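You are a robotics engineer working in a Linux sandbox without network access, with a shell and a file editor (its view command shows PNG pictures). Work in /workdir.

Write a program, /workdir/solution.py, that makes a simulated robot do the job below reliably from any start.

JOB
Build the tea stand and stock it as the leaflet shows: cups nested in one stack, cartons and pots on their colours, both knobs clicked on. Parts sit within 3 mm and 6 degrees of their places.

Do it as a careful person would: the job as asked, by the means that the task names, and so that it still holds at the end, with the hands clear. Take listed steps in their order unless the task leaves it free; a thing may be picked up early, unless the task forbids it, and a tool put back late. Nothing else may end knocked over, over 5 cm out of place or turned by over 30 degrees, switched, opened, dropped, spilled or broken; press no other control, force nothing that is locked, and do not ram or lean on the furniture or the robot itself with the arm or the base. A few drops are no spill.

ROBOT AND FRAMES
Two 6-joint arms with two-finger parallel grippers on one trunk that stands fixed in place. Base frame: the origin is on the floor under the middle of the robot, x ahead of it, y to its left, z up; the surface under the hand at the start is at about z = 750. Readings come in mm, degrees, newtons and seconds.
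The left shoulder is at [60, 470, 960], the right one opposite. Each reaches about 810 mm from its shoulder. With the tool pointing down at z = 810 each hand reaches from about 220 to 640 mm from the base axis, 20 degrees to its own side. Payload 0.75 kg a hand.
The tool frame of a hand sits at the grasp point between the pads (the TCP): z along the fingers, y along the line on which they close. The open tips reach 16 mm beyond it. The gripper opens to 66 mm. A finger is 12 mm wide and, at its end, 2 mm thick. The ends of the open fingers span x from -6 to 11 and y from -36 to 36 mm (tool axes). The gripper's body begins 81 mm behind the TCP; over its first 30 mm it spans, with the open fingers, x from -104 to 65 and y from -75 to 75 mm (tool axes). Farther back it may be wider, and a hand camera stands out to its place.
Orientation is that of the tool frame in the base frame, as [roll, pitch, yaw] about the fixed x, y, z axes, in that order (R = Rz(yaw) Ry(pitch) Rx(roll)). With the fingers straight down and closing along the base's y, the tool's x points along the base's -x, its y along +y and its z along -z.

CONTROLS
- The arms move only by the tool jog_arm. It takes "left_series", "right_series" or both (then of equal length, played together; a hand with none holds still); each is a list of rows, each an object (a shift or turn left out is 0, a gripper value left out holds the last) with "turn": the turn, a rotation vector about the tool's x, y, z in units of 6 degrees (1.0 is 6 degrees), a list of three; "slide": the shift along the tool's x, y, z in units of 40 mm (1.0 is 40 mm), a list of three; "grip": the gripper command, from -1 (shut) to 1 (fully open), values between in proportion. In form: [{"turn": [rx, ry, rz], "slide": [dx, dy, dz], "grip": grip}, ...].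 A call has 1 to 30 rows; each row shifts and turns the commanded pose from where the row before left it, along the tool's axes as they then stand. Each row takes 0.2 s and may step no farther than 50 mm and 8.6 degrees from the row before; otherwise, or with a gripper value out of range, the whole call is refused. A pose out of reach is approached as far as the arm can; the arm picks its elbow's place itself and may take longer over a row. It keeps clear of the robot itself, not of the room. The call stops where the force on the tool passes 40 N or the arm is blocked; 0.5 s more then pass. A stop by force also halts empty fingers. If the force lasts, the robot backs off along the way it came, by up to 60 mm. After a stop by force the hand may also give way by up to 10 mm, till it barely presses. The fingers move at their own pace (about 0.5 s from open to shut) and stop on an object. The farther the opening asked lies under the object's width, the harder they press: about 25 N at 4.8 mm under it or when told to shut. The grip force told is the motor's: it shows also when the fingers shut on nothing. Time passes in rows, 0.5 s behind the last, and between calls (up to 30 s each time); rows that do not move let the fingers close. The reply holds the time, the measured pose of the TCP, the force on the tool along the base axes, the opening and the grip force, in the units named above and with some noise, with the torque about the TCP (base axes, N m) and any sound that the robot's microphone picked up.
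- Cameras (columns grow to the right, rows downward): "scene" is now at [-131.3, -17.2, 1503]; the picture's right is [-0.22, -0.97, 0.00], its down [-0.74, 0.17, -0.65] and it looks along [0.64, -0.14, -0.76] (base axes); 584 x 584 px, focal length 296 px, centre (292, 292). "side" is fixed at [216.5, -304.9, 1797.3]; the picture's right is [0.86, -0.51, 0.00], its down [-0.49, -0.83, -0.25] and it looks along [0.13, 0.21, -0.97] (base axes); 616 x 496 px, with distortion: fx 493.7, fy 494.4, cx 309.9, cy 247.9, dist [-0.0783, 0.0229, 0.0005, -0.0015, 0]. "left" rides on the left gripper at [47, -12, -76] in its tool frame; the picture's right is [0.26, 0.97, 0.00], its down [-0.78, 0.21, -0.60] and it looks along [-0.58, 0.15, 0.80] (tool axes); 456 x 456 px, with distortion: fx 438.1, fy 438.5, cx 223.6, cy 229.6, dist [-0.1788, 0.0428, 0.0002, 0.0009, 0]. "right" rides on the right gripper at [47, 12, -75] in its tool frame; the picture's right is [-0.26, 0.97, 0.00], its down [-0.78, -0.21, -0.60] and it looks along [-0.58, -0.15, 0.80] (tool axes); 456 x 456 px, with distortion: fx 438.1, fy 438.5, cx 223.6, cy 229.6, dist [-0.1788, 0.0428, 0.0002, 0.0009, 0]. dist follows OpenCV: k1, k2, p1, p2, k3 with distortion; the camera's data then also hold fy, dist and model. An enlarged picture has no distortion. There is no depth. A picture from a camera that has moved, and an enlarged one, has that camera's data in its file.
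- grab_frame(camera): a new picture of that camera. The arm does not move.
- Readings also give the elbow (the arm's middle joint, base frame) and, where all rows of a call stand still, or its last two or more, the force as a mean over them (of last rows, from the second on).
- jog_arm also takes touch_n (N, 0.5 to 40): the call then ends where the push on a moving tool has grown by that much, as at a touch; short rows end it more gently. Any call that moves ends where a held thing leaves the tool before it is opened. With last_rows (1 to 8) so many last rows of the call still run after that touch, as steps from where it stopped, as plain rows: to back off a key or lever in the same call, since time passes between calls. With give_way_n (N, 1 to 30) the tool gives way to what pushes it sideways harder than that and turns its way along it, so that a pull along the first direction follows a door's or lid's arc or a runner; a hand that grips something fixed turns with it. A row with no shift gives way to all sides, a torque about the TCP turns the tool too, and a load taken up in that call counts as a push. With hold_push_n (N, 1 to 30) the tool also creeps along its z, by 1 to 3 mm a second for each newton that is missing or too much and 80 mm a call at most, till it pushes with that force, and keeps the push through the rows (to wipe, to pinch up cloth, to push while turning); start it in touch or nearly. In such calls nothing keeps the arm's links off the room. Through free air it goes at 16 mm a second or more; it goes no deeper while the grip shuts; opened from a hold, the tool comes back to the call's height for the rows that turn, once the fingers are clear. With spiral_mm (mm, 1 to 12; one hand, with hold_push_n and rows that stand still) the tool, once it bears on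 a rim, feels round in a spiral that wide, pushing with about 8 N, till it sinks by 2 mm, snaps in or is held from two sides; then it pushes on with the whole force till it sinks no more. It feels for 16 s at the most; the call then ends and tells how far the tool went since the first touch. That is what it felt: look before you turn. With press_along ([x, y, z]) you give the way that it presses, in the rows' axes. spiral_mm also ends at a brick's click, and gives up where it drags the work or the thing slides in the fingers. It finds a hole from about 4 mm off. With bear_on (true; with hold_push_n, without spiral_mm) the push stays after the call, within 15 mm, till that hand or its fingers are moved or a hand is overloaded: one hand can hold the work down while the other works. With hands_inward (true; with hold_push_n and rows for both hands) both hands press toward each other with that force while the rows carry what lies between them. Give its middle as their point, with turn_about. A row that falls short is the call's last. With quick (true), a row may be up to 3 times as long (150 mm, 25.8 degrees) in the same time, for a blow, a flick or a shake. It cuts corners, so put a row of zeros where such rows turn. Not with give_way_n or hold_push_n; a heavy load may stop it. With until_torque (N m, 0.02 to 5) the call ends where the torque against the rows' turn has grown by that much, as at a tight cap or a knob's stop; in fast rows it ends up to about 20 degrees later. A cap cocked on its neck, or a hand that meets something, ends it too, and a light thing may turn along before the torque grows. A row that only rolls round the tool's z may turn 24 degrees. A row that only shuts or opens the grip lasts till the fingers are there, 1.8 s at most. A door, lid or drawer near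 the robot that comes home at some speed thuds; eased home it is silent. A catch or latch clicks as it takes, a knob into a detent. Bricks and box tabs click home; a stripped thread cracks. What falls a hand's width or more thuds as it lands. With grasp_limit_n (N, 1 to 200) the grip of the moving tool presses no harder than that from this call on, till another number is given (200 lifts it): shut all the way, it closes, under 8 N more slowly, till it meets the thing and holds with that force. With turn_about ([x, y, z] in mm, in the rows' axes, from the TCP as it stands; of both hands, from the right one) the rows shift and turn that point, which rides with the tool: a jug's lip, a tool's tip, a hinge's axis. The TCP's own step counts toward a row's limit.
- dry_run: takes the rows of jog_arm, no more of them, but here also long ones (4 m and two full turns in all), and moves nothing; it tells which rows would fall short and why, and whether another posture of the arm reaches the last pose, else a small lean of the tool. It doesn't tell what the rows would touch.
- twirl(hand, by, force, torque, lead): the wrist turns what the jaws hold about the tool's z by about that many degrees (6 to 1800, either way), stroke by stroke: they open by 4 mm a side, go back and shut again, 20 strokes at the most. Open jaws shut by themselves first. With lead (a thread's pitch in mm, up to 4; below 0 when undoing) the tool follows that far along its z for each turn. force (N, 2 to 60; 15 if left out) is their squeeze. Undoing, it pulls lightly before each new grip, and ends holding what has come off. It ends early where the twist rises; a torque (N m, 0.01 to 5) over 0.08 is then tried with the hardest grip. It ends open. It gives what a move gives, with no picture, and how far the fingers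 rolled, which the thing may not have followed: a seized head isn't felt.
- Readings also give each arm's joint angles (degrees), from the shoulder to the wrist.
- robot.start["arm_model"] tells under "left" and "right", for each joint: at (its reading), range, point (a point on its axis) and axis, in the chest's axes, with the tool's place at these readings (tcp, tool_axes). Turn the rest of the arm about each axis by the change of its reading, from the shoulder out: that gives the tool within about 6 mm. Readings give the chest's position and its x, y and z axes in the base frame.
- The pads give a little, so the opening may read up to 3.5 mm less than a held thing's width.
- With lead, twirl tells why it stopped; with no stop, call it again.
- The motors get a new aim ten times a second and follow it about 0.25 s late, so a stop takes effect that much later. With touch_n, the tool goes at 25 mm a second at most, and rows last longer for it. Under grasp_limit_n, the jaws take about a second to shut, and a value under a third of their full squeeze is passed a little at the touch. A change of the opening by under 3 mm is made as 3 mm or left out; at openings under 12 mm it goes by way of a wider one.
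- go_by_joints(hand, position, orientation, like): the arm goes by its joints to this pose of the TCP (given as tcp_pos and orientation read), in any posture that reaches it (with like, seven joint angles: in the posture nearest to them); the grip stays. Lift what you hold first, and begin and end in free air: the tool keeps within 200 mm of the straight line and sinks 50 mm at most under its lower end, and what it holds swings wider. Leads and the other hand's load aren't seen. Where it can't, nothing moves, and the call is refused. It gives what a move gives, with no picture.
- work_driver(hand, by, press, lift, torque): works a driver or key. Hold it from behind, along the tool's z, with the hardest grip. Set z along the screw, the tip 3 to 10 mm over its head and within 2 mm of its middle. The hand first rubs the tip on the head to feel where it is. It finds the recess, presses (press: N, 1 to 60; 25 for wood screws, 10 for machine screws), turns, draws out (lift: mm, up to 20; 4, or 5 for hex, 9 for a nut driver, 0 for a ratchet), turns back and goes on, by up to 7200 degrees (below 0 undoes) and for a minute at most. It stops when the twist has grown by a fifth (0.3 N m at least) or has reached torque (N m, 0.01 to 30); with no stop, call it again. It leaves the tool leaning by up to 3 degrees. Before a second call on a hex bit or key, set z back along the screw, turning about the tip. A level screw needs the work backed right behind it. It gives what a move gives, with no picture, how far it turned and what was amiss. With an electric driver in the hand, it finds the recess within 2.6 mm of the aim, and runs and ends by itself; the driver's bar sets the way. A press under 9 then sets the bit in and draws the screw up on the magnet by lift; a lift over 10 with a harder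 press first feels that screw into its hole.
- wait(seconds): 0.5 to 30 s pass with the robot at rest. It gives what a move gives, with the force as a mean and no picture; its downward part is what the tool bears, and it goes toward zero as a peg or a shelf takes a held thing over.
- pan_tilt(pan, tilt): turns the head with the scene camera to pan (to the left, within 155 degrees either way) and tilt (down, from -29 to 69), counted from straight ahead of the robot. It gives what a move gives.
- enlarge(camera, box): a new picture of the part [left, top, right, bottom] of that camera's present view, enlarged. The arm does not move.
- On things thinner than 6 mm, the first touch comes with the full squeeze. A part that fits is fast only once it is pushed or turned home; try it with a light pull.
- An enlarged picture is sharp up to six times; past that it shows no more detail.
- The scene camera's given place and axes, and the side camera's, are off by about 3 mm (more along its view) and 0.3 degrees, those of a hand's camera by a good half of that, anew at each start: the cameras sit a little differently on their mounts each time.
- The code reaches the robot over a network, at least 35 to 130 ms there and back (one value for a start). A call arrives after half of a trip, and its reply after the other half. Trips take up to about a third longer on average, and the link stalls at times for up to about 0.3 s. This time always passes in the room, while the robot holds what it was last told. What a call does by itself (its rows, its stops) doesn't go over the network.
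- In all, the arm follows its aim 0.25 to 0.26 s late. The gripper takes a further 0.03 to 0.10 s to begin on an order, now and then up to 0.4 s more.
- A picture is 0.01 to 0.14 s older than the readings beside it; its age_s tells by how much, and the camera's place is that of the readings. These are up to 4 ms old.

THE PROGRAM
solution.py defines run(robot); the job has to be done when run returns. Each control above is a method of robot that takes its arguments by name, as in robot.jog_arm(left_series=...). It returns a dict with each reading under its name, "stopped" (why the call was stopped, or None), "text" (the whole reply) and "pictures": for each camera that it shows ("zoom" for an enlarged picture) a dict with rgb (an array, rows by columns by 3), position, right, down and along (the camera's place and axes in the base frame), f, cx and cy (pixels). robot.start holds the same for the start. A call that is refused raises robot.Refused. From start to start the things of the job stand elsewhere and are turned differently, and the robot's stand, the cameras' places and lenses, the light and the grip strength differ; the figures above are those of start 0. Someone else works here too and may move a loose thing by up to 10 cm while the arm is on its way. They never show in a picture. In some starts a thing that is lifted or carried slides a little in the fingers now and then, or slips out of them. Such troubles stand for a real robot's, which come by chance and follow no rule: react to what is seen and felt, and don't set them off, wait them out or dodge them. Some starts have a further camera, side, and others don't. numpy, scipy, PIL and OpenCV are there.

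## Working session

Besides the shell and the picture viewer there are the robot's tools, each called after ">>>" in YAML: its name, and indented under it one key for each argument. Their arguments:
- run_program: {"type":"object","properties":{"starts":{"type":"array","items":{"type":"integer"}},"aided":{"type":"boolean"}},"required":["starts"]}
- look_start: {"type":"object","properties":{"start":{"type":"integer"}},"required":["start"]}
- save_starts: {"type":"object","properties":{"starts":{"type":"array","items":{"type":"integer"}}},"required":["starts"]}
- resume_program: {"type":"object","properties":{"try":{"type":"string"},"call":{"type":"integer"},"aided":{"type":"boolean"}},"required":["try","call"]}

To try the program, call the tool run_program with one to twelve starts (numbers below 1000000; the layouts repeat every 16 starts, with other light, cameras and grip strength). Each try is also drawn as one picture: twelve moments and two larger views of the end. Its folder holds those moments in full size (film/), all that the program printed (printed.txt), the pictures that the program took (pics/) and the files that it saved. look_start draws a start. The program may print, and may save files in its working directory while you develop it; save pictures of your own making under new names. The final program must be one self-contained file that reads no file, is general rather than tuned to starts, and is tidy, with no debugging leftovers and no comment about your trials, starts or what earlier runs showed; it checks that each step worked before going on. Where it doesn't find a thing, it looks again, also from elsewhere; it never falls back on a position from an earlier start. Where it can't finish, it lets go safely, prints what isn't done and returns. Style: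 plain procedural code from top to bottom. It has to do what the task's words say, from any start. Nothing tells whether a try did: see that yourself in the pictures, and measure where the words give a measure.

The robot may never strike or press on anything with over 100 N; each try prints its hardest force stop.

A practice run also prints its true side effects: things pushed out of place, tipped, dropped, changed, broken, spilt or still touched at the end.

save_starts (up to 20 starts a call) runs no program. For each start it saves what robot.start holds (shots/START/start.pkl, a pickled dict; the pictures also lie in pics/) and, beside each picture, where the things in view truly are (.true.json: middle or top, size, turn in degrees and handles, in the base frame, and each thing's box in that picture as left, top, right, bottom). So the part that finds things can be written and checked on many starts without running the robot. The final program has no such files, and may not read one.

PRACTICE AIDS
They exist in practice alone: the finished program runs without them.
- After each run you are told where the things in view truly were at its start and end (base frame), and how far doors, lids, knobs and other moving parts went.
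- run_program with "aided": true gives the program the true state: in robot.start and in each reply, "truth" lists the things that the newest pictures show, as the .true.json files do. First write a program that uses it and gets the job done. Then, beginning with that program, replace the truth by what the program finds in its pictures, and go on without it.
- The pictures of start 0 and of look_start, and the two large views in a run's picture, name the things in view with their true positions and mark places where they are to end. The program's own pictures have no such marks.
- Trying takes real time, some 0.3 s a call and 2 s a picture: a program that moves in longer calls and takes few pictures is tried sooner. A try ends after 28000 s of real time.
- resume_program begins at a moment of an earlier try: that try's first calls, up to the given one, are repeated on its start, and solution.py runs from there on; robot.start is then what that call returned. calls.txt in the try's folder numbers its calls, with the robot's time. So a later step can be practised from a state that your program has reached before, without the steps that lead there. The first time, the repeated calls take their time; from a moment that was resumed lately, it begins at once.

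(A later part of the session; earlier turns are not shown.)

>>> run_program:
  starts: [0,3,6,9,13,14]

```text
start 0: the program ran to its end; ended at 709 s after 840 calls; force stops 0; side effects: caddy green tea is still touched; picture: runs/031_start0/film.png
truly, at the start (base frame, mm): stand base middle [467.0, -141.0, 768.0], turned -91.0 degrees; long wall middle [374.0, -139.0, 783.0], turned -91.0 degrees; long wall middle [321.0, -139.0, 783.0], turned -91.0 degrees; short divider middle [515.0, -347.0, 788.0], turned -91.0 degrees; short divider middle [514.0, -387.0, 788.0], turned -91.0 degrees; tall end panel middle [514.0, -427.0, 833.0], turned -91.0 degrees; tall end panel middle [513.0, -467.0, 833.0], turned -91.0 degrees; top rail middle [570.0, -142.0, 776.0], turned -91.0 degrees; small tea cup middle [321.0, 199.0, 786.0], turned -145.0 degrees; small tea cup middle [441.0, 175.0, 786.0], turned -91.0 degrees; small tea cup middle [548.0, 196.0, 786.0], turned 22.0 degrees; small tea cup middle [355.0, 57.0, 786.0], turned 1.0 degrees; small tea cup middle [429.0, 82.0, 786.0], turned -91.0 degrees; tea carton middle [392.0, -405.0, 794.0], turned -91.0 degrees; tea carton middle [391.0, -465.0, 794.0], turned -91.0 degrees; tea carton middle [410.0, -345.0, 794.0], turned 149.0 degrees
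truly, at the end (base frame, mm): stand base middle [465.0, -143.0, 768.0], turned -90.0 degrees; long wall middle [423.0, -143.0, 801.0], turned -90.0 degrees; long wall middle [507.0, -143.0, 801.0], turned -90.0 degrees; short divider middle [465.0, -98.0, 814.0], turned 90.0 degrees; short divider middle [464.0, -188.0, 814.0], turned -90.0 degrees; tall end panel middle [514.0, -427.0, 833.0], turned -91.0 degrees; tall end panel middle [513.0, -467.0, 833.0], turned -91.0 degrees; top rail middle [420.0, -590.0, 755.0], turned -1.0 degrees; small tea cup middle [321.0, 199.0, 786.0], turned -145.0 degrees; small tea cup middle [441.0, 175.0, 786.0], turned -91.0 degrees; small tea cup middle [548.0, 196.0, 786.0], turned 22.0 degrees; small tea cup middle [355.0, 57.0, 786.0], turned 1.0 degrees; small tea cup middle [429.0, 82.0, 786.0], turned -91.0 degrees; tea carton middle [467.0, -120.0, 831.0], turned 90.0 degrees; tea carton middle [391.0, -465.0, 794.0], turned -91.0 degrees; tea carton middle [410.0, -345.0, 794.0], turned 149.0 degrees
ERR still held

start 3: the program ran to its end; ended at 835 s after 931 calls; force stops 0; side effects: caddy red tea is still touched; picture: runs/031_start3/film.png
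truly, at the start (base frame, mm): stand base middle [471.0, 13.0, 768.0], turned -89.0 degrees; long wall middle [378.0, 13.0, 783.0], turned -89.0 degrees; long wall middle [325.0, 12.0, 783.0], turned -89.0 degrees; short divider middle [524.0, -191.0, 788.0], turned -89.0 degrees; short divider middle [524.0, -231.0, 788.0], turned -89.0 degrees; tall end panel middle [524.0, -271.0, 833.0], turned -89.0 degrees; tall end panel middle [525.0, -311.0, 833.0], turned -89.0 degrees; top rail middle [574.0, 14.0, 776.0], turned -89.0 degrees; small tea cup middle [337.0, 327.0, 786.0], turned -89.0 degrees; small tea cup middle [437.0, 328.0, 786.0], turned -89.0 degrees; small tea cup middle [539.0, 340.0, 786.0], turned 78.0 degrees; small tea cup middle [333.0, 234.0, 786.0], turned -89.0 degrees; small tea cup middle [428.0, 235.0, 786.0], turned -89.0 degrees; tea carton middle [420.0, -241.0, 794.0], turned 98.0 degrees; tea carton middle [417.0, -323.0, 794.0], turned 116.0 degrees; tea carton middle [402.0, -192.0, 794.0], turned -89.0 degrees
truly, at the end (base frame, mm): stand base middle [467.0, 7.0, 768.0], turned -90.0 degrees; long wall middle [426.0, 7.0, 801.0], turned -90.0 degrees; long wall middle [509.0, 7.0, 801.0], turned -90.0 degrees; short divider middle [468.0, 52.0, 814.0], turned -90.0 degrees; short divider middle [468.0, -38.0, 814.0], turned -90.0 degrees; tall end panel middle [525.0, -271.0, 833.0], turned -89.0 degrees; tall end panel middle [525.0, -311.0, 833.0], turned -89.0 degrees; top rail middle [427.0, 507.0, 755.0], turned -179.0 degrees; small tea cup middle [337.0, 327.0, 786.0], turned -89.0 degrees; small tea cup middle [437.0, 328.0, 786.0], turned -89.0 degrees; small tea cup middle [539.0, 340.0, 786.0], turned 78.0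 degrees; small tea cup middle [333.0, 234.0, 786.0], turned -89.0 degrees; small tea cup middle [428.0, 235.0, 786.0], turned -89.0 degrees; tea carton middle [468.0, 34.0, 812.0], turned -91.0 degrees; tea carton middle [468.0, 8.0, 827.0], turned -90.0 degrees; tea carton middle [402.0, -192.0, 794.0], turned -89.0 degrees
ERR still held

start 6: the program ran to its end; ended at 153 s after 117 calls; force stops 0; side effects: caddy wall1 is still touched; picture: runs/031_start6/film.png
truly, at the start (base frame, mm): stand base middle [479.0, -45.0, 768.0], turned -91.0 degrees; long wall middle [386.0, -44.0, 783.0], turned -91.0 degrees; long wall middle [333.0, -44.0, 783.0], turned -91.0 degrees; short divider middle [528.0, -251.0, 788.0], turned -91.0 degrees; short divider middle [528.0, -291.0, 788.0], turned -91.0 degrees; tall end panel middle [528.0, -331.0, 833.0], turned -91.0 degrees; tall end panel middle [527.0, -371.0, 833.0], turned -91.0 degrees; top rail middle [582.0, -46.0, 776.0], turned -91.0 degrees; small tea cup middle [352.0, 271.0, 786.0], turned -91.0 degrees; small tea cup middle [452.0, 270.0, 786.0], turned -91.0 degrees; small tea cup middle [552.0, 269.0, 786.0], turned -91.0 degrees; small tea cup middle [346.0, 178.0, 786.0], turned -91.0 degrees; small tea cup middle [441.0, 177.0, 786.0], turned -91.0 degrees; tea carton middle [304.0, -60.0, 794.0], turned 178.0 degrees; tea carton middle [405.0, -370.0, 794.0], turned -91.0 degrees; tea carton middle [423.0, -247.0, 794.0], turned 83.0 degrees
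truly, at the end (base frame, mm): stand base middle [479.0, -45.0, 768.0], turned -91.0 degrees; long wall middle [520.0, -45.0, 828.0], turned -91.0 degrees; long wall middle [333.0, -44.0, 783.0], turned -91.0 degrees; short divider middle [528.0, -251.0, 788.0], turned -91.0 degrees; short divider middle [528.0, -291.0, 788.0], turned -91.0 degrees; tall end panel middle [528.0, -331.0, 833.0], turned -91.0 degrees; tall end panel middle [527.0, -371.0, 833.0], turned -91.0 degrees; top rail middle [433.0, -490.0, 755.0], turned 0.0 degrees; small tea cup middle [352.0, 271.0, 786.0], turned -91.0 degrees; small tea cup middle [452.0, 270.0, 786.0], turned -91.0 degrees; small tea cup middle [552.0, 269.0, 786.0], turned -91.0 degrees; small tea cup middle [346.0, 178.0, 786.0], turned -91.0 degrees; small tea cup middle [441.0, 177.0, 786.0], turned -91.0 degrees; tea carton middle [304.0, -60.0, 794.0], turned 178.0 degrees; tea carton middle [405.0, -370.0, 794.0], turned -91.0 degrees; tea carton middle [423.0, -247.0, 794.0], turned 83.0 degrees
ERR still held

start 9: the program ran to its end; ended at 821 s after 941 calls; force stops 0; side effects: caddy stirrer is still touched; picture: runs/031_start9/film.png
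truly, at the start (base frame, mm): stand base middle [484.0, 38.0, 768.0], turned -90.0 degrees; long wall middle [391.0, 37.0, 783.0], turned -90.0 degrees; long wall middle [338.0, 37.0, 783.0], turned -90.0 degrees; short divider middle [535.0, -167.0, 788.0], turned -90.0 degrees; short divider middle [535.0, -207.0, 788.0], turned -90.0 degrees; tall end panel middle [535.0, -247.0, 833.0], turned -90.0 degrees; tall end panel middle [535.0, -287.0, 833.0], turned -90.0 degrees; top rail middle [587.0, 38.0, 776.0], turned -90.0 degrees; small tea cup middle [328.0, 368.0, 786.0], turned 17.0 degrees; small tea cup middle [453.0, 353.0, 786.0], turned -90.0 degrees; small tea cup middle [553.0, 353.0, 786.0], turned -90.0 degrees; small tea cup middle [348.0, 259.0, 786.0], turned -90.0 degrees; small tea cup middle [443.0, 260.0, 786.0], turned -90.0 degrees; tea carton middle [413.0, -228.0, 794.0], turned -90.0 degrees; tea carton middle [413.0, -288.0, 794.0], turned -90.0 degrees; tea carton middle [434.0, -172.0, 794.0], turned -72.0 degrees
truly, at the end (base frame, mm): stand base middle [483.0, 37.0, 768.0], turned -90.0 degrees; long wall middle [441.0, 37.0, 801.0], turned -90.0 degrees; long wall middle [525.0, 37.0, 801.0], turned -90.0 degrees; short divider middle [483.0, 82.0, 814.0], turned -90.0 degrees; short divider middle [483.0, -8.0, 814.0], turned -90.0 degrees; tall end panel middle [535.0, -248.0, 833.0], turned -90.0 degrees; tall end panel middle [535.0, -288.0, 833.0], turned -90.0 degrees; top rail middle [443.0, 486.0, 755.0], turned 180.0 degrees; small tea cup middle [328.0, 368.0, 786.0], turned 17.0 degrees; small tea cup middle [453.0, 352.0, 786.0], turned -90.0 degrees; small tea cup middle [553.0, 353.0, 786.0], turned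 -90.0 degrees; small tea cup middle [348.0, 259.0, 786.0], turned -90.0 degrees; small tea cup middle [443.0, 259.0, 786.0], turned -90.0 degrees; tea carton middle [483.0, 65.0, 812.0], turned -90.0 degrees; tea carton middle [484.0, 38.0, 812.0], turned -90.0 degrees; tea carton middle [483.0, 10.0, 812.0], turned -91.0 degrees
ERR still held

start 13: the program ran to its end; ended at 128 s after 69 calls; force stops 0; side effects: caddy rail is still touched; picture: runs/031_start13/film.png
truly, at the start (base frame, mm): stand base middle [534.0, -32.0, 768.0], turned -90.0 degrees; long wall middle [441.0, -32.0, 783.0], turned -90.0 degrees; long wall middle [388.0, -32.0, 783.0], turned -90.0 degrees; short divider middle [585.0, -237.0, 788.0], turned -90.0 degrees; short divider middle [585.0, -277.0, 788.0], turned -90.0 degrees; tall end panel middle [585.0, -317.0, 833.0], turned -90.0 degrees; tall end panel middle [585.0, -357.0, 833.0], turned -90.0 degrees; top rail middle [637.0, -32.0, 776.0], turned -90.0 degrees; small tea cup middle [376.0, 274.0, 786.0], turned -123.0 degrees; small tea cup middle [503.0, 283.0, 786.0], turned -90.0 degrees; small tea cup middle [603.0, 283.0, 786.0], turned -90.0 degrees; small tea cup middle [398.0, 190.0, 786.0], turned -90.0 degrees; small tea cup middle [493.0, 190.0, 786.0], turned -90.0 degrees; tea carton middle [502.0, -302.0, 794.0], turned -180.0 degrees; tea carton middle [463.0, -357.0, 794.0], turned -90.0 degrees; tea carton middle [429.0, -249.0, 794.0], turned -167.0 degrees
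truly, at the end (base frame, mm): stand base middle [534.0, -32.0, 768.0], turned -90.0 degrees; long wall middle [441.0, -32.0, 783.0], turned -90.0 degrees; long wall middle [388.0, -32.0, 783.0], turned -90.0 degrees; short divider middle [585.0, -237.0, 788.0], turned -90.0 degrees; short divider middle [585.0, -277.0, 788.0], turned -90.0 degrees; tall end panel middle [585.0, -317.0, 833.0], turned -90.0 degrees; tall end panel middle [585.0, -357.0, 833.0], turned -90.0 degrees; top rail middle [502.0, -533.0, 775.0], turned -155.0 degrees; small tea cup middle [376.0, 274.0, 786.0], turned -123.0 degrees; small tea cup middle [503.0, 283.0, 786.0], turned -90.0 degrees; small tea cup middle [603.0, 283.0, 786.0], turned -90.0 degrees; small tea cup middle [398.0, 190.0, 786.0], turned -90.0 degrees; small tea cup middle [493.0, 190.0, 786.0], turned -90.0 degrees; tea carton middle [502.0, -302.0, 794.0], turned -180.0 degrees; tea carton middle [463.0, -357.0, 794.0], turned -90.0 degrees; tea carton middle [429.0, -249.0, 794.0], turned -167.0 degrees
ERR still held

start 14: the program ran to its end; ended at 489 s after 609 calls; force stops 0; side effects: caddy wall1 is still touched; picture: runs/031_start14/film.png
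truly, at the start (base frame, mm): stand base middle [465.0, -92.0, 768.0], turned -91.0 degrees; long wall middle [372.0, -90.0, 783.0], turned -91.0 degrees; long wall middle [319.0, -90.0, 783.0], turned -91.0 degrees; short divider middle [513.0, -297.0, 788.0], turned -91.0 degrees; short divider middle [512.0, -337.0, 788.0], turned -91.0 degrees; tall end panel middle [511.0, -377.0, 833.0], turned -91.0 degrees; tall end panel middle [511.0, -417.0, 833.0], turned -91.0 degrees; top rail middle [568.0, -93.0, 776.0], turned -91.0 degrees; small tea cup middle [338.0, 225.0, 786.0], turned -91.0 degrees; small tea cup middle [438.0, 224.0, 786.0], turned -91.0 degrees; small tea cup middle [538.0, 222.0, 786.0], turned -91.0 degrees; small tea cup middle [332.0, 132.0, 786.0], turned -91.0 degrees; small tea cup middle [427.0, 131.0, 786.0], turned -91.0 degrees; tea carton middle [390.0, -356.0, 794.0], turned -91.0 degrees; tea carton middle [414.0, -423.0, 794.0], turned -168.0 degrees; tea carton middle [391.0, -296.0, 794.0], turned -91.0 degrees
truly, at the end (base frame, mm): stand base middle [464.0, -91.0, 768.0], turned -91.0 degrees; long wall middle [422.0, -91.0, 836.0], turned -92.0 degrees; long wall middle [506.0, -92.0, 801.0], turned -91.0 degrees; short divider middle [513.0, -297.0, 788.0], turned -91.0 degrees; short divider middle [512.0, -337.0, 788.0], turned -91.0 degrees; tall end panel middle [512.0, -377.0, 833.0], turned -91.0 degrees; tall end panel middle [511.0, -417.0, 833.0], turned -91.0 degrees; top rail middle [578.0, -635.0, 755.0], turned 179.0 degrees; small tea cup middle [339.0, 225.0, 786.0], turned -91.0 degrees; small tea cup middle [439.0, 224.0, 786.0], turned -91.0 degrees; small tea cup middle [539.0, 222.0,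 786.0], turned -91.0 degrees; small tea cup middle [332.0, 132.0, 786.0], turned -91.0 degrees; small tea cup middle [427.0, 131.0, 786.0], turned -91.0 degrees; tea carton middle [390.0, -355.0, 794.0], turned -91.0 degrees; tea carton middle [414.0, -423.0, 794.0], turned -168.0 degrees; tea carton middle [391.0, -295.0, 794.0], turned -91.0 degrees
ERR still held
```

```bash
cd /workdir; for s in 0 3 6 9 13 14; do echo "== $s"; grep -E "PLAN|PARK|SITS|ENTER|ERR|SEARCH|SOUND|TRAVEL|SLIDE|relay" runs/031_start$s/log.txt | sed -e 's/ c[0-9]*\]/]/' -e 's/  */ /g' | cut -c1-140 | awk '/ENTER/{n++; if(n>4){k++; next}} !/ENTER/{if(k)print "  ..."k" more"; n=0;k=0} {print}'; done
```

```text
== 0
[36 t62] SEARCH missing []
[37 t81] relay rail right cost 4.6 at [20. 0. 11.] w24 along [ 0. 0.26 -0.97] RELAY [450. -40. -5.]
[80 t128] ENTER (0, 0) [-1.28 1.32 4.95 -1. -0.02 0.47]
[96 t138] ENTER (0, 0) [ 0.84 0.87 4.64 -1.28 -0.6 0.09]
[112 t147] ENTER (0, 0.7) [ 1.14 -0.58 4.73 0.29 -0.25 -0.07]
[122 t153] PARK True
[123 t155] PLAN wall near wall right cost 0.0 at [ 0. 0. 42.] w6 along [ 0.01 0. -1. ]
[173 t198] ENTER (0, 0) [ 0.74 -0.66 7.9 0.77 -0.32 -0.06]
[198 t216] ENTER (0, 0) [ 0.73 -1.34 7.53 -0.5 -0. 0.15]
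[218 t229] ENTER (0, 0.7) [-0.35 1.1 8.16 0.54 0.38 0.08]
[240 t244] ENTER (0.7, -0.4) [ 1.27 -1.46 7.89 0.31 -0.22 0.07]
  ...1 more
[271 t263] SITS near wall True [-0.39 -1. -0.05 -0.94 -0.08 0.03]
[272 t266] PLAN wall far wall right cost 0.2 at [ 0. 0. 42.] w6 along [ 0.01 -0. -1. ]
[321 t304] ENTER (0, 0) [ 0.14 -0.39 7.87 0.02 -0.02 0.01]
[346 t321] ENTER (0, 0) [ 0.55 -1.33 8.03 0.19 -0.3 0.16]
[367 t335] ENTER (0, 0.7) [ 0.27 -0.4 7.84 0.68 -0.42 -0.12]
[394 t354] ENTER (0.7, -0.4) [ 0.27 -1.24 -0.12 1.31 -0.49 -0.23]
[404 t360] SITS far wall True [-0.61 -1.66 0.12 -1.95 -0.02 -0. ]
[405 t363] PLAN divider first divider right cost 1.8 at [16. 0. 57.] w6 along [-0.38 0. -0.92]
[475 t423] ENTER (0, 0) [-1.83 -0.72 0.04 0.04 0.4 -0.03]
[485 t428] SITS first divider True [-0.42 1.25 -0.24 -0.17 0.06 -0.07]
[486 t431] PLAN divider second divider right cost 5.3 at [-45. 0. 57.] w6 along [ 0.26 -0.01 -0.97]
[554 t489] ENTER (0, 0) [ 1.01 0.67 0.55 0.22 -0.41 0.08]
[564 t495] SITS second divider True [-0.25 -0.4 -0.14 -0.32 0.16 -0.01]
[565 t497] PLAN green green carton right cost 1.6 at [ 0. 0. 69.] w56 along [-0.01 -0.5 -0.86]
[618 t548] ENTER (0, 0) [-0.86 -0.79 7.56 -0.06 0.39 0.07]
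[642 t565] ENTER (0, 0) [-0.44 -0.2 7.5 -0.76 -1.31 -0.21]
[660 t578] ENTER (0, 0.7) [-0.71 0.13 7.97 -0.57 -2.39 -0.22]
[694 t604] ENTER (0.7, -0.4) [ 0.22 -2.23 8.15 -0.69 0.71 0.01]
  ...6 more
[839 t707] ERR still held
== 3
[33 t56] SEARCH missing []
[34 t75] relay rail left cost 6.3 at [60. 0. 8.] w24 along [ 0.18 -0.38 -0.91] RELAY [-495. -40. -5.]
[67 t113] ENTER (0, 0) [-1.45 0.16 7.68 0.2 0.36 -0.02]
[74 t114] look 16 s0.75 r0.94 l0.83 corr 0.2 SLIDE [-0.1 -1.3 -1. -4.8 0.1 0.2] 0.74[162, 83, 108] at [-1.85 -0.82 6.62 -4.82 0.38 0.07] 
[87 t126] ENTER (0, 0) [0.43 0.5 4.72 0.47 0.06 0.23]
[104 t136] ENTER (0, 0.7) [ 0.32 -0.78 3.79 0.36 -0.09 0.32]
[114 t142] PARK True
[115 t144] PLAN wall near wall left cost 0.5 at [-22. 0. 42.] w6 along [ 0.01 -0.5 -0.87]
[162 t186] ENTER (0, 0) [-0.26 -0.1 3.08 -0.55 -0.38 0.11]
[183 t201] ENTER (0, 0) [-1.18 -0.97 -0.83 -1.47 -0.55 -0.01]
[192 t206] SITS near wall True [-0.15 0.51 -0.08 0.64 -0.04 -0.05]
[193 t209] PLAN wall far wall left cost 0.2 at [ 0. 0. 42.] w6 along [ 0.01 -0.13 -0.99]
[242 t248] ENTER (0, 0) [ 0.29 -0.09 7.31 -0.55 -0.1 -0.16]
[260 t260] ENTER (0, 0) [ 0.77 0.45 7.7 -0.71 -0.14 0.08]
[278 t273] ENTER (0, 0.7) [-0.01 0.45 6.17 -0.82 -0.28 0.05]
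[297 t287] ENTER (0.7, -0.4) [ 2.56 -0.37 3.59 -0.83 -0.62 -0.11]
  ...2 more
[344 t319] SITS far wall True [-0.33 0.6 0.04 0.56 -0.02 -0.03]
[345 t321] relay first divider right cost 3.0 at [32. 0. 50.] w6 along [ 0.39 -0. -0.92] RELAY [ 110. -145.7 0. ]
[345 t321] PLAN divider first divider right cost 3.0 at [32. 0. 50.] w6 along [ 0.39 -0. -0.92] RELAY [ 110. -145.7 0. ]
[404 t382] ENTER (0, 0) [-0.32 0.9 0.25 0.32 -0.31 0.16]
[414 t387] PLAN divider first divider left cost 0.1 at [ 0. 0. 50.] w6 along [ 0.01 -0.38 -0.92]
[483 t454] ENTER (0, 0) [ 1.24 -0.53 0.52 -0.62 -0.18 -0.09]
[493 t460] SITS first divider True [ 0.4 -0.08 -0.22 -0.32 0.09 0.12]
[494 t463] PLAN divider second divider right cost 4.2 at [-32. 0. 57.] w6 along [ 0.5 0. -0.87]
[569 t536] ENTER (0, 0) [ 0.86 0.13 0.2 -0.48 0.12 -0.16]
[579 t542] SITS second divider True [ 0.08 -0.42 -0.14 -0.38 0.11 -0.18]
[580 t544] PLAN green green carton right cost 1.7 at [-0. 0. 69.] w56 along [ 0.08 -0.6 -0.79]
[633 t596] ENTER (0, 0) [ 0.28 1.32 1.33 0.33 -0.8 -0.36]
[643 t603] SITS green carton True [ 0.61 -0.84 -0.21 -0.64 0.16 -0.79]
[644 t605] PLAN red red carton right cost 2.1 at [-0. 0. 69.] w56 along [ 0.22 -0.46 -0.86]
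[698 t658] ENTER (0, 0) [ 0.46 1.57 6.78 0.34 -1.45 0.05]
[724 t677] ENTER (0, 0) [ 0.22 2.32 7.72 0.92 -0.75 -0.09]
[742 t690] ENTER (0, 0.7) [ 0.88 0.28 8.33 -1.74 -1.01 0.04]
[755 t696] look 85 s0.89 l0.80 r0.88 corr 0.1 SLIDE [ 0.7 5.7 0.7 2.8 0.1 -0.1] 0.58[8, 33, 106] at [ 0.87 2.57 17.83 0.25 -0.2 -0.02] 
[767 t709] ENTER (0.7, -0.4) [ 0.78 -0.02 7.98 -0.58 -0.85 0.06]
[786 t722] ENTER (-0.7, -0.4) [ 0.04 0.46 7.84 -1.23 -0.15 -0.24]
[790 t723] look 88 s0.91 l0.83 r0.90 corr 0.1 SLIDE [-1.2 -2.4 0. -1.3 0.6 -0.1] 0.74[15, 57, 110] at [ 0.28 -2.69 7.2 -2.58 0.47 -0.37] 
[824 t754] ENTER (0, 0) [ 1.69 2.28 7.95 1.19 -0.92 0.04]
[847 t771] ENTER (0, -1.1) [ 0.45 -1.34 8.92 -0.77 0.1 0.04]
[866 t785] ENTER (1.1, 0.6) [ 2.64 1.78 9.01 -0.15 1.05 -0.27]
[889 t802] ENTER (-1.1, 0.6) [-0.44 3.55 1.27 -0.27 1.18 0.38]
[893 t803] look 98 s0.92 l0.83 r0.88 corr 0.4 SLIDE [ 0.2 -2.8 -0. -2.9 -0.2 -0.7] 0.82[22, 38, 110] at [ 0.38 -0.04 0.52 -3.31 0.87 -0.28] 
[921 t828] ENTER (0, 0) [-0.62 0.32 9.12 0.7 0.15 -0.03]
[930 t833] ERR still held
== 6
[33 t61] SEARCH missing []
[34 t74] relay rail right cost 5.9 at [40. 0. 8.] w24 along [ 0.18 0.38 -0.91] RELAY [450. -40. -5.]
[63 t109] look 14 s0.65 l0.88 r0.96 corr 1.0 SLIDE [-1.2 -1.1 4.9 0.3 1.3 0.2] 0.58[98, 36, 120] at [-1.97 2.55 33.56 1.16 1.25 -0.03] 
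[69 t115] ENTER (0, 0) [-0.43 -0.49 12.76 -0.52 -0.08 -0.16]
[82 t120] PARK True
[83 t122] PLAN wall far wall right cost 0.4 at [-22. 0. 42.] w6 along [ 0.01 0.38 -0.92]
[113 t150] look 20 s0.81 l0.89 r0.75 corr 1.3 SLIDE [-2.6 -0.1 0.3 0.1 1.4 -0.3] 0.19[22, 39, 4] at [ 0.99 1.25 40.68 0.15 1.65 -0.14] POOR 
[116 t150] look 21 s0.79 l0.87 r0.70 corr 0.1 SLIDE [-5.3 -0.8 -1. -0.1 0.1 -0.9] 0.14[8, 35, 5] at [-4.55 0.81 38.59 0.04 1.74 -1.06] POOR 
[116 t150] ERR still held
== 9
[32 t54] SEARCH missing []
[33 t70] relay rail left cost 5.8 at [40. 0. 8.] w24 along [ 0.18 -0.38 -0.91] RELAY [-450. -40. -5.]
[61 t103] look 14 s0.70 r0.87 l0.99 corr 1.1 SLIDE [-0.3 0.4 2.8 -0.6 0.7 -0.2] 0.66[136, 96, 137] at [ 1.13 -6.29 34.13 -1.62 0.58 -0.42] 
[67 t108] ENTER (0, 0) [ 0.16 1.13 8.8 0.29 -0.34 0.33]
[84 t118] ENTER (0, 0) [ 2.08 0. 7.42 0.54 -0.17 -0.01]
[101 t128] ENTER (0, 0.7) [ 0.93 -0.37 5.6 0.33 -0.84 -0.27]
[118 t138] ENTER (0.7, -0.4) [ 1.3 -0.11 5.19 0.11 0. -0.04]
  ...6 more
[230 t201] PARK True
[231 t203] PLAN wall near wall left cost 0.3 at [-22. 0. 42.] w6 along [ 0.01 -0.38 -0.92]
[278 t243] ENTER (0, 0) [ 1.1 1. 3.36 -0.58 -0.55 0.14]
[298 t257] ENTER (0, 0) [-0.22 0.24 -0.73 -1.41 -1.44 0.14]
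[308 t262] SITS near wall True [-0.12 0.38 -0.05 0.83 0. -0.02]
[309 t264] PLAN wall far wall left cost 0.2 at [ 0. 0. 42.] w6 along [ 0.01 -0.13 -0.99]
[365 t308] ENTER (0, 0) [-0.04 1.32 -0.42 -0.58 -0.2 0.19]
[375 t313] SITS far wall True [ 0.57 0.47 0.19 0.47 0.01 -0.01]
[376 t315] relay first divider right cost 3.3 at [45. 0. 50.] w6 along [ 0.26 0. -0.97] RELAY [ 110. -145.7 0. ]
[376 t315] PLAN divider first divider right cost 3.3 at [45. 0. 50.] w6 along [ 0.26 0. -0.97] RELAY [ 110. -145.7 0. ]
[429 t369] ENTER (0, 0) [-0.46 -0.31 1.72 -0.71 -0.01 0.06]
[439 t374] PLAN divider first divider left cost 0.1 at [ 0. 0. 50.] w6 along [ 0.01 -0.26 -0.97]
[506 t436] ENTER (0, 0) [ 0.12 0.22 -0.42 -0.51 -0.24 -0.29]
[516 t442] SITS first divider True [-0.57 0.37 -0.14 -0.18 0.15 -0. ]
[517 t444] PLAN divider second divider right cost 4.2 at [-32. 0. 57.] w6 along [ 0.5 0. -0.87]
[553 t485] look 68 s0.92 l0.89 r0.85 corr 0.5 SLIDE [-4.5 -0.5 -1.8 -0.6 4.4 -0.1] 0.83[0, 105, 18] at [-3.14 -0.47 80.6 -0.35 4.48 0.09] 
[588 t510] ENTER (0, 0) [ 1.01 0.64 1.21 0.39 -1.11 -0.13]
[598 t516] SITS second divider True [-0.25 -0.49 -0.27 0.15 0.16 -0.44]
[599 t518] PLAN green green carton right cost 2.8 at [ 0. 0. 69.] w56 along [-0. 0.7 -0.71]
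[628 t551] look 75 s0.91 l0.82 r0.91 corr 1.0 SLIDE [-0.2 3. 0.6 0.5 0. 0.5] 0.71[28, 52, 74] at [ 3.65 -0.15 104.83 0.52 0.15 0.1 ] 
[655 t572] ENTER (0, 0) [-0.1 2.12 1.18 0.04 -1.24 0.06]
[665 t578] SITS green carton True [-0.71 -0.56 -0.08 -0.72 0.07 -0.02]
[666 t580] PLAN red red carton right cost 1.4 at [ 0. 0. 69.] w56 along [ 0.01 0.61 -0.79]
[701 t614] look 82 s0.91 l0.83 r0.88 corr 0.1 SLIDE [ 0.4 -0.7 -6.3 -0.5 0.2 0.3] 0.66[29, 54, 37] at [ -2.42 -0.59 102.42 -0.77 -0.58 -0.31
[730 t639] ENTER (0, 0) [ 0.37 -1.74 -0.33 -0.65 0.88 0.07]
[740 t645] SITS red carton True [-0.4 -0.55 -0.15 0.23 -0.31 -0.58]
[741 t647] PLAN yellow yellow carton right cost 2.5 at [-0. 4. 69.] w56 along [-0.16 0.47 -0.87]
[771 t680] look 88 s0.92 l0.80 r0.90 corr 0.9 SLIDE [-0.2 2.5 0.2 0. 0.3 1. ] 0.79[35, 52, 114] at [ 3.76 -1.52 111.52 0.03 0.36 0.25] 
[805 t706] ENTER (0, 0) [-0.7 1.12 1.64 -0.15 -1.39 -0.3 ]
[815 t712] SITS yellow carton True [-0.48 -0.42 -0.13 -0.43 0.15 -1.4 ]
[816 t715] PLAN white white pot right cost 0.7 at [ 0. 0. 56.] w34 along [ 0.01 0.38 -0.93]
[848 t747] look 94 s0.87 l0.86 r0.84 corr 0.8 SLIDE [ 2.5 0.1 1. 0.2 -1.1 -0. ] 0.73[18, 46, 72] at [ 0.52 -3.84 101.26 0.28 -0.67 -0.6 ] 
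[876 t770] ENTER (0, 0) [ 2.25 -0.77 0.67 -0.72 -0.03 -0.21]
[886 t776] SITS white pot True [-0.23 0.06 -0.06 -0.22 -0.11 -0.01]
[887 t778] PLAN black black pot right cost 0.3 at [ 0. 0. 56.] w34 along [ 0.07 0.25 -0.97]
[917 t803] look 100 s0.89 l0.83 r0.84 corr 0.5 SLIDE [ 2. -0.2 -1.8 -0. -0.2 0. ] 0.68[25, 21, 53] at [ -0.92 2.53 126.22 0.24 0.34 0.61] 
[934 t814] ENTER (0, 0) [-3.59 0.56 14.43 0.39 -0.24 -0.1 ]
[940 t814] look 104 s0.87 l0.83 r0.54 corr 0.0 SLIDE [ 5.1 0.7 0.1 0.6 -4.2 0.1] 0.27[8, 1, 27] at [ 3.04 1.47 14.53 1.41 -5.76 -0.06] POOR 
[940 t814] ERR still held
== 13
[34 t58] SEARCH missing []
[35 t76] relay rail right cost 10.2 at [125. 0. 7.] w24 along [ 0.37 0.13 -0.92] RELAY [495. -40. -5.]
[65 t124] look 14 s0.57 l0.84 r0.00 corr 0.5 SLIDE [ 1. -0.9 -8.6 0. -3.9 0.4] 0.37[88, 19, 0] at [-1.5 1.95 24.25 -0.91 -2.43 -1.12] POOR [
[68 t124] look 15 s0.57 l0.85 r0.00 corr 0.1 SLIDE [ 6.2 -0.8 0.1 0.1 0. 0.3] 0.39[94, 20, 0] at [ 4.87 0.6 24.5 -0.82 -2.4 -0.79] POOR [('r
[68 t124] ERR still held
== 14
[34 t61] SEARCH missing []
[35 t75] relay rail right cost 5.3 at [-20. 0. 8.] w24 along [ 0.18 0.38 -0.91] RELAY [540. 120. -5.]
[73 t117] ENTER (0, 0) [ 3.42 -1.73 5.31 0.3 -0.93 0.03]
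[89 t127] ENTER (0, 0) [ 2.09 -1.23 4.75 -0.4 -0.83 0.12]
[105 t136] ENTER (0, 0.7) [ 2.98 -0.27 4.63 -0.53 -1.03 0.75]
[120 t145] ENTER (0.7, -0.4) [ 2.98 -1.1 4.83 -0.47 -1.12 0.67]
  ...3 more
[179 t179] PARK True
[180 t181] PLAN wall near wall right cost 0.1 at [ 0. 0. 42.] w6 along [ 0.01 0.26 -0.97]
[233 t228] ENTER (0, 0) [-0.89 -0.18 3.59 0.53 -0.62 -0.15]
[259 t245] ENTER (0, 0) [ 0.41 -0.63 7.64 -0.64 -0.03 0.05]
[279 t259] ENTER (0, 0.7) [-1.11 0.18 3.55 -0.38 -0.42 -0.33]
[302 t274] ENTER (0.7, -0.4) [ 0.81 -0.26 3.35 -0.42 -0.84 0.18]
  ...2 more
[363 t315] SITS near wall True [ 0.59 -0.84 -0.1 -0.83 -0.04 0.03]
[364 t317] PLAN wall far wall right cost 0.2 at [ 0. 0. 42.] w6 along [ 0.01 -0. -1. ]
[414 t356] ENTER (0, 0) [ 0.44 0.01 4.29 -0.31 0.06 0.1 ]
[433 t369] ENTER (0, 0) [ 1.34 0.21 2.44 -0.4 -1.81 0.14]
[456 t385] ENTER (0, 0.7) [-1. 0.02 3.78 -0.28 -1.05 -0.01]
[480 t402] ENTER (0.7, -0.4) [ 1.61 0.2 3.87 -0.54 -1.15 0.15]
  ...6 more
[608 t487] ERR still held
```

```bash
cd /workdir; show(){ awk -v a=$2 -v b=$3 '{n=substr($1,2)+0; if(n>=a&&n<=b)print}' runs/$1/log.txt | sed -e 's/ t[0-9]* c[0-9]*\]/]/' -e 's/  */ /g' -e 's/\[ /[/g' -e 's/jog //' | cut -c1-${4:-170}; }; declare -f show > tmp/fn.sh; show 031_start0 150 222
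```

```text
[150] r 1 d [-0.3 -0.2 -30. ] mv [3.3 2.4 -23.5] off [1.4 2.6 4.3] w 5.1 F [1 2 2] [2.36 -2.02 41.29 -0.46 0.23 -0. ]
[153] look 23 s0.96 l0.92 r0.92 corr 1.1 slip [0.9 -0.9 0.4 -1. -0.5 -0. ] 0.92[201, 79, 52] at [2.94 -1.93 40.73 -1.62 -0.32 -0.01] 
[154] r 1 d [-0.6 -2.6 0.2] mv [-1.7 -3.4 -4.5] off [-1.8 1.3 -0.7] w 5.1 F [-15 -11 -1] [-0.87 1.44 36.28 0.47 0.11 0.01]
[155] r 1 d [-0.3 -0.4 -12.2] mv [0.7 1.3 -10.9] off [-0.7 2.9 0.5] w 5.1 F [-9 -6 0] [0.48 0.81 25.39 0.58 0.02 0.1 ]
[156] r 1 d [-0.2 -1. -5.8] mv [1.6 -0.1 -2.1] off [1.1 3.8 4.2] w 5.1 F [-1 0 2] [0.58 -0.94 23.31 0.39 -0.19 0.1 ]
[157] r 1 d [-0.9 -0.4 -3. ] mv [-1.5 -1.2 -5.1] off [0.5 3. 2.1] w 5.1 F [-1 -1 2] [-0.87 0.84 18.19 0.68 0.12 0.08]
[158] r 1 d [0.7 0.7 -1.6] mv [-0.5 -0.6 -2.1] off [-0.7 1.7 1.6] w 5.1 F [-7 -5 2] [-1.56 1.6 16.08 0.98 0.23 0.08]
[158] lower 17.0 True [-1.56 1.6 16.08 0.98 0.23 0.08]
[161] look 24 s0.95 l0.88 r0.90 corr 0.2 slip [0.3 0.2 -0.2 0.1 0. 0. ] 0.86[176, 62, 48] at [-2.19 3.87 15.66 1.02 0.28 0.1 ] 
[162] r 1 d [2.2 1.1 -3.7] mv [4.5 2.7 -3.9] off [-0.6 2.3 1.1] w 5.1 F [-3 -1 2] [0.89 -1.05 11.77 0.44 -0.13 0.15]
[163] r 1 d [-1.9 -1.3 -2.9] mv [0.3 -0.3 -1.1] off [1.6 3.4 2.9] w 5.1 F [1 0 2] [0.6 -1.35 10.67 0.44 -0.13 0.15]
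[164] r 1 d [-0.9 -0.3 -1.3] mv [-1.3 -1.1 -2.6] off [1.1 2.6 1.5] w 5.1 F [4 4 4] [-0.68 0.13 8.05 0.63 0.08 0.14]
[165] r 1 d [0.3 0.6 -0. ] mv [-0.4 -0.3 0.1] off [0.4 1.7 1.7] w 5.1 F [-14 -9 2] [-1.08 0.71 8.14 0.83 0.18 0.14]
[166] r 1 d [0.5 0.7 -0. ] mv [-0. -0. -0.] off [-0.1 1. 1.7] w 5.1 F [-11 -8 2] [-1.09 0.8 8.14 0.93 0.19 0.14]
[167] r 1 d [0.5 0.7 -0. ] mv [1.7 1.2 -0.2] off [1.1 1.5 1.5] w 5.1 F [0 1 4] [0.3 -1.03 7.96 0.75 -0.02 0.04]
[168] r 1 d [-0.9 -0.4 0. ] mv [0.2 0.2 0. ] off [2.2 2.1 1.5] w 5.1 F [-7 -5 1] [0.59 -1.3 7.97 0.65 -0.12 0.04]
[169] r 1 d [-0.8 -0.4 0. ] mv [-1.5 -0.5 0.4] off [1.5 2. 1.8] w 5.1 F [-12 -9 2] [-0.04 0.72 8.35 1.25 -0. -0.07]
[169] lower 10.0 True [-0.04 0.72 8.35 1.25 -0. -0.07]
[170] r 1 d [0.2 -0.1 -2.1] mv [0.5 0.4 -0.4] off [1.8 2.5 3.5] w 5.1 F [6 5 7] [0.46 0.07 7.97 1.06 -0.11 -0.06]
[171] r 1 d [-0.1 -0.4 -1.5] mv [0.3 0.1 -0.1] off [2.2 3. 4.9] w 5.1 F [8 7 7] [0.65 -0.39 7.88 0.87 -0.21 -0.06]
[172] r 1 d [-0.3 -0.4 -1.5] mv [-0. -0. 0.] off [2.5 3.4 6.4] w 5.1 F [9 6 9] [0.65 -0.38 7.89 0.87 -0.21 -0.06]
[173] r 1 d [-0.3 -0.4 -1.5] mv [0.2 -0. 0. ] off [2.9 3.9 7.9] w 5.1 F [8 6 10] [0.74 -0.66 7.9 0.77 -0.32 -0.06]
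[173] lower 5.5 False [0.74 -0.66 7.9 0.77 -0.32 -0.06]
[173] ENTER (0, 0) [0.74 -0.66 7.9 0.77 -0.32 -0.06]
[174] r 1 d [0.1 0.1 4.3] mv [-0. 0.1 0. ] off [2.9 3.9 3.5] w 5.1 F [2 2 5] [0.83 -0.66 7.9 0.77 -0.32 -0.06]
[177] look 25 s0.94 l0.89 r0.90 corr 0.3 slip [-0.1 0.2 0.1 0.4 0.1 -0.2] 0.84[102, 63, 50] at [-0.69 1.55 7.76 1.17 -0.12 -0.25] 
[178] r 1 d [2.7 2.5 21.4] mv [-1.3 -1.7 3.4] off [-3.3 -1.6 -14.4] w 5.1 F [7 4 -4] [-3.24 3.81 11.21 2.3 0.85 -0.17]
[179] r 1 d [-0.9 -0.1 6.2] mv [-0.8 -0.6 2.6] off [-3.1 -2. -18. ] w 5.1 F [3 2 -6] [-3.95 4.7 13.81 2.4 0.95 -0.17]
[180] r 1 d [-0.9 -0.1 3.7] mv [-0.4 -0. 7.2] off [-2.6 -1.9 -14.5] w 5.1 F [-3 -2 -4] [-3.92 5.13 21.03 2.41 0.85 -0.16]
[183] look 26 s0.95 l0.90 r0.90 corr 0.0 slip [0.5 0.1 -0.5 -0. -0.8 -0. ] 0.86[190, 64, 46] at [-4.44 7.1 21.66 2.38 0.06 -0.19] 
[184] r 1 d [5.2 4.3 0. ] mv [8.5 2.5 0.6] off [-1.2 -4.6 -13. ] w 5.1 F [-1 -2 -4] [-1.7 -3.18 22.19 0.24 -0.07 -0.25]
[185] r 1 d [-3.4 1.8 -0.1] mv [-0.9 4.4 0.1] off [1.3 -2. -12.9] w 5.1 F [15 11 -2] [2.91 -2.58 22.27 -0.23 -0.3 -0.13]
[186] r 1 d [-2.5 -2.7 -0.1] mv [-2.9 -2.1 -1. ] off [0.8 -1.4 -13.9] w 5.1 F [17 11 -2] [0.7 0.4 21.26 -0.13 -0.19 -0.15]
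[187] r 1 d [-2.8 -2.5 -15.5] mv [-0.5 -1.4 -3.4] off [3.1 -0.3 -1.8] w 5.1 F [6 5 0] [-0.86 0.81 17.86 -0.24 0.01 0.05]
[188] r 1 d [-0.9 -0.3 -8.1] mv [-2.3 -1.8 -7.4] off [1.8 -1.9 -0.9] w 5.1 F [-7 -6 -1] [-3.11 3.53 10.51 0.35 0.44 0.12]
[189] r 1 d [2.9 2.5 -0. ] mv [1.5 1. 0. ] off [0.4 -3.3 -0.9] w 5.1 F [-11 -9 0] [-1.91 1.81 10.54 0.06 0.22 0.13]
[190] r 1 d [0.8 1. -0. ] mv [0.6 1.5 0.5] off [0.2 -2.8 -0.4] w 5.1 F [-13 -11 0] [-0.3 1. 11.08 -0.23 0.11 0.14]
[191] r 1 d [-0.5 -0.8 -4.4] mv [2.2 1.9 -0.4] off [2.9 -0.1 3.5] w 5.1 F [0 0 2] [2.06 -1.57 10.64 -0.7 -0.41 0.05]
[192] r 1 d [-1.4 -1.6 -1.2] mv [-1.9 -2. -2.4] off [2.4 -0.4 2.4] w 5.1 F [-5 -4 2] [-0.38 0.67 8.29 -0.32 0.11 0.14]
[193] r 1 d [0.8 0.6 -0. ] mv [-0.2 -0.3 -0.8] off [1.4 -1.3 1.6] w 5.1 F [-13 -11 2] [-0.78 1.04 7.48 -0.12 0.22 0.14]
[194] r 1 d [0.7 0.5 -0. ] mv [0.8 0.8 0.1] off [1.5 -1.1 1.8] w 5.1 F [-3 -3 4] [0.21 0.01 7.61 -0.41 0. 0.14]
[194] lower 10.0 True [0.21 0.01 7.61 -0.41 0. 0.14]
[195] r 1 d [-0.2 -0.3 -2.2] mv [0.8 0.4 0. ] off [2.5 -0.4 3.9] w 5.1 F [-2 -2 5] [0.71 -0.94 7.63 -0.6 -0.1 0.15]
[196] r 1 d [-0.7 -0.5 -1.5] mv [0.2 0.1 -0. ] off [3.5 0.3 5.4] w 5.1 F [-14 -10 5] [0.72 -0.96 7.62 -0.4 0. 0.14]
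[197] r 1 d [-0.6 -0.5 -1.5] mv [0.1 -0. 0. ] off [4.2 0.7 6.9] w 5.1 F [-5 -5 6] [0.72 -1.06 7.62 -0.4 0. 0.14]
[198] r 1 d [-0.7 -0.5 -1.5] mv [0.2 -0. -0.1] off [5. 1.2 8.2] w 5.1 F [2 0 8] [0.73 -1.34 7.53 -0.5 -0. 0.15]
[198] lower 5.5 False [0.73 -1.34 7.53 -0.5 -0. 0.15]
[198] ENTER (0, 0) [0.73 -1.34 7.53 -0.5 -0. 0.15]
[199] r 1 d [0.1 0.1 4.7] mv [-0.1 0.1 0.1] off [4.9 1.2 3.6] w 5.1 F [-4 -3 5] [0.83 -1.23 7.63 -0.5 -0. 0.15]
[202] look 27 s0.95 l0.90 r0.91 corr 0.2 slip [0.2 0. 0.5 0.2 -0.2 0. ] 0.88[106, 59, 55] at [0.31 0.99 7.77 -0.32 -0.13 0.15] 
[203] r 1 d [2.8 2.6 21.1] mv [0.2 0.2 4.8] off [-0.1 -2. -12.8] w 5.1 F [10 6 -2] [0.09 1.41 12.62 0.39 0.35 0.19]
[204] r 1 d [-0.7 -0.1 4.7] mv [-1.3 -0.8 1. ] off [-0.7 -2.6 -16.5] w 5.1 F [8 5 -6] [-0.92 2.99 13.6 0.7 0.56 -0.22]
[205] r 1 d [-0.7 -0.1 3.7] mv [-1.6 -1.1 3. ] off [-1.5 -3.6 -17.1] w 5.1 F [0 -1 -5] [-2.41 5.11 16.67 1.3 0.98 -0.34]
[208] look 28 s0.95 l0.90 r0.90 corr 0.3 slip [0. 0. -0.1 -0.1 -0.2 0. ] 0.86[101, 62, 54] at [-3.39 7.27 16.64 1.2 0.8 -0.28] 
[209] r 1 d [1.6 0.1 -13.4] mv [6.4 3.9 4.7] off [0.9 -0.4 0.8] w 5.1 F [-14 -11 0] [1.14 0.31 21.26 0.44 0.17 -0.29]
[210] r 1 d [-1.9 -1.7 -6.8] mv [0.2 0.7 -3.9] off [3. 1.9 3.7] w 5.1 F [2 2 2] [2.13 -0.04 17.39 0.25 -0.13 0.01]
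[211] r 1 d [-0.5 -1.5 -3.3] mv [-0.4 -1.7 -3.4] off [3.1 1.7 3.5] w 5.1 F [0 0 2] [0.02 0.53 13.96 0.43 0.38 0.09]
[212] r 1 d [-0. 0.3 -1.8] mv [-0.3 -0.1 -1.5] off [2.8 1.3 3.8] w 5.1 F [1 1 2] [-0.08 0.93 12.45 0.53 0.38 0.09]
[213] r 1 d [0.2 0. -1.5] mv [-0.4 -0.4 -2.6] off [2.2 0.9 2.7] w 5.1 F [-8 -5 2] [-0.65 1.59 9.83 0.83 0.6 0.07]
[214] r 1 d [0.6 0.5 -0. ] mv [0.8 0.7 -0.5] off [2.4 1.1 2.2] w 5.1 F [0 -1 2] [0.25 0.57 9.36 0.54 0.38 0.09]
[214] lower 10.0 True [0.25 0.57 9.36 0.54 0.38 0.09]
[215] r 1 d [-0.1 -0.2 -1.9] mv [0.5 0.3 -0.2] off [3. 1.6 3.9] w 5.1 F [-1 0 2] [0.64 -0.01 9.17 0.44 0.28 0.09]
[216] r 1 d [-0.5 -0.5 -1.6] mv [0.4 0.4 -0.9] off [4. 2.5 4.6] w 5.1 F [2 3 3] [1.15 -0.55 8.28 0.25 0.17 0.09]
[217] r 1 d [-0.9 -0.8 -1.5] mv [-1.3 -1.1 -0. ] off [3.5 2.2 6.1] w 5.1 F [-10 -6 3] [-0.14 0.91 8.27 0.44 0.38 0.08]
[218] r 1 d [0.3 0.3 -1.5] mv [-0.1 -0.2 -0.1] off [3.1 1.7 7.5] w 5.1 F [-2 -1 7] [-0.35 1.1 8.16 0.54 0.38 0.08]
[218] lower 5.5 False [-0.35 1.1 8.16 0.54 0.38 0.08]
[218] ENTER (0, 0.7) [-0.35 1.1 8.16 0.54 0.38 0.08]
[219] r 1 d [0.1 0.1 4. ] mv [-0. 0. 0.] off [3. 1.6 3.5] w 5.1 F [0 1 5] [-0.34 1.02 8.17 0.45 0.38 0.08]
[222] look 29 s0.95 l0.90 r0.90 corr 0.2 slip [0.5 -0.2 0.1 -0.4 -0.6 0. ] 0.85[108, 64, 50] at [-0.5 2.92 7.74 0.13 -0.11 0.16] 
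```

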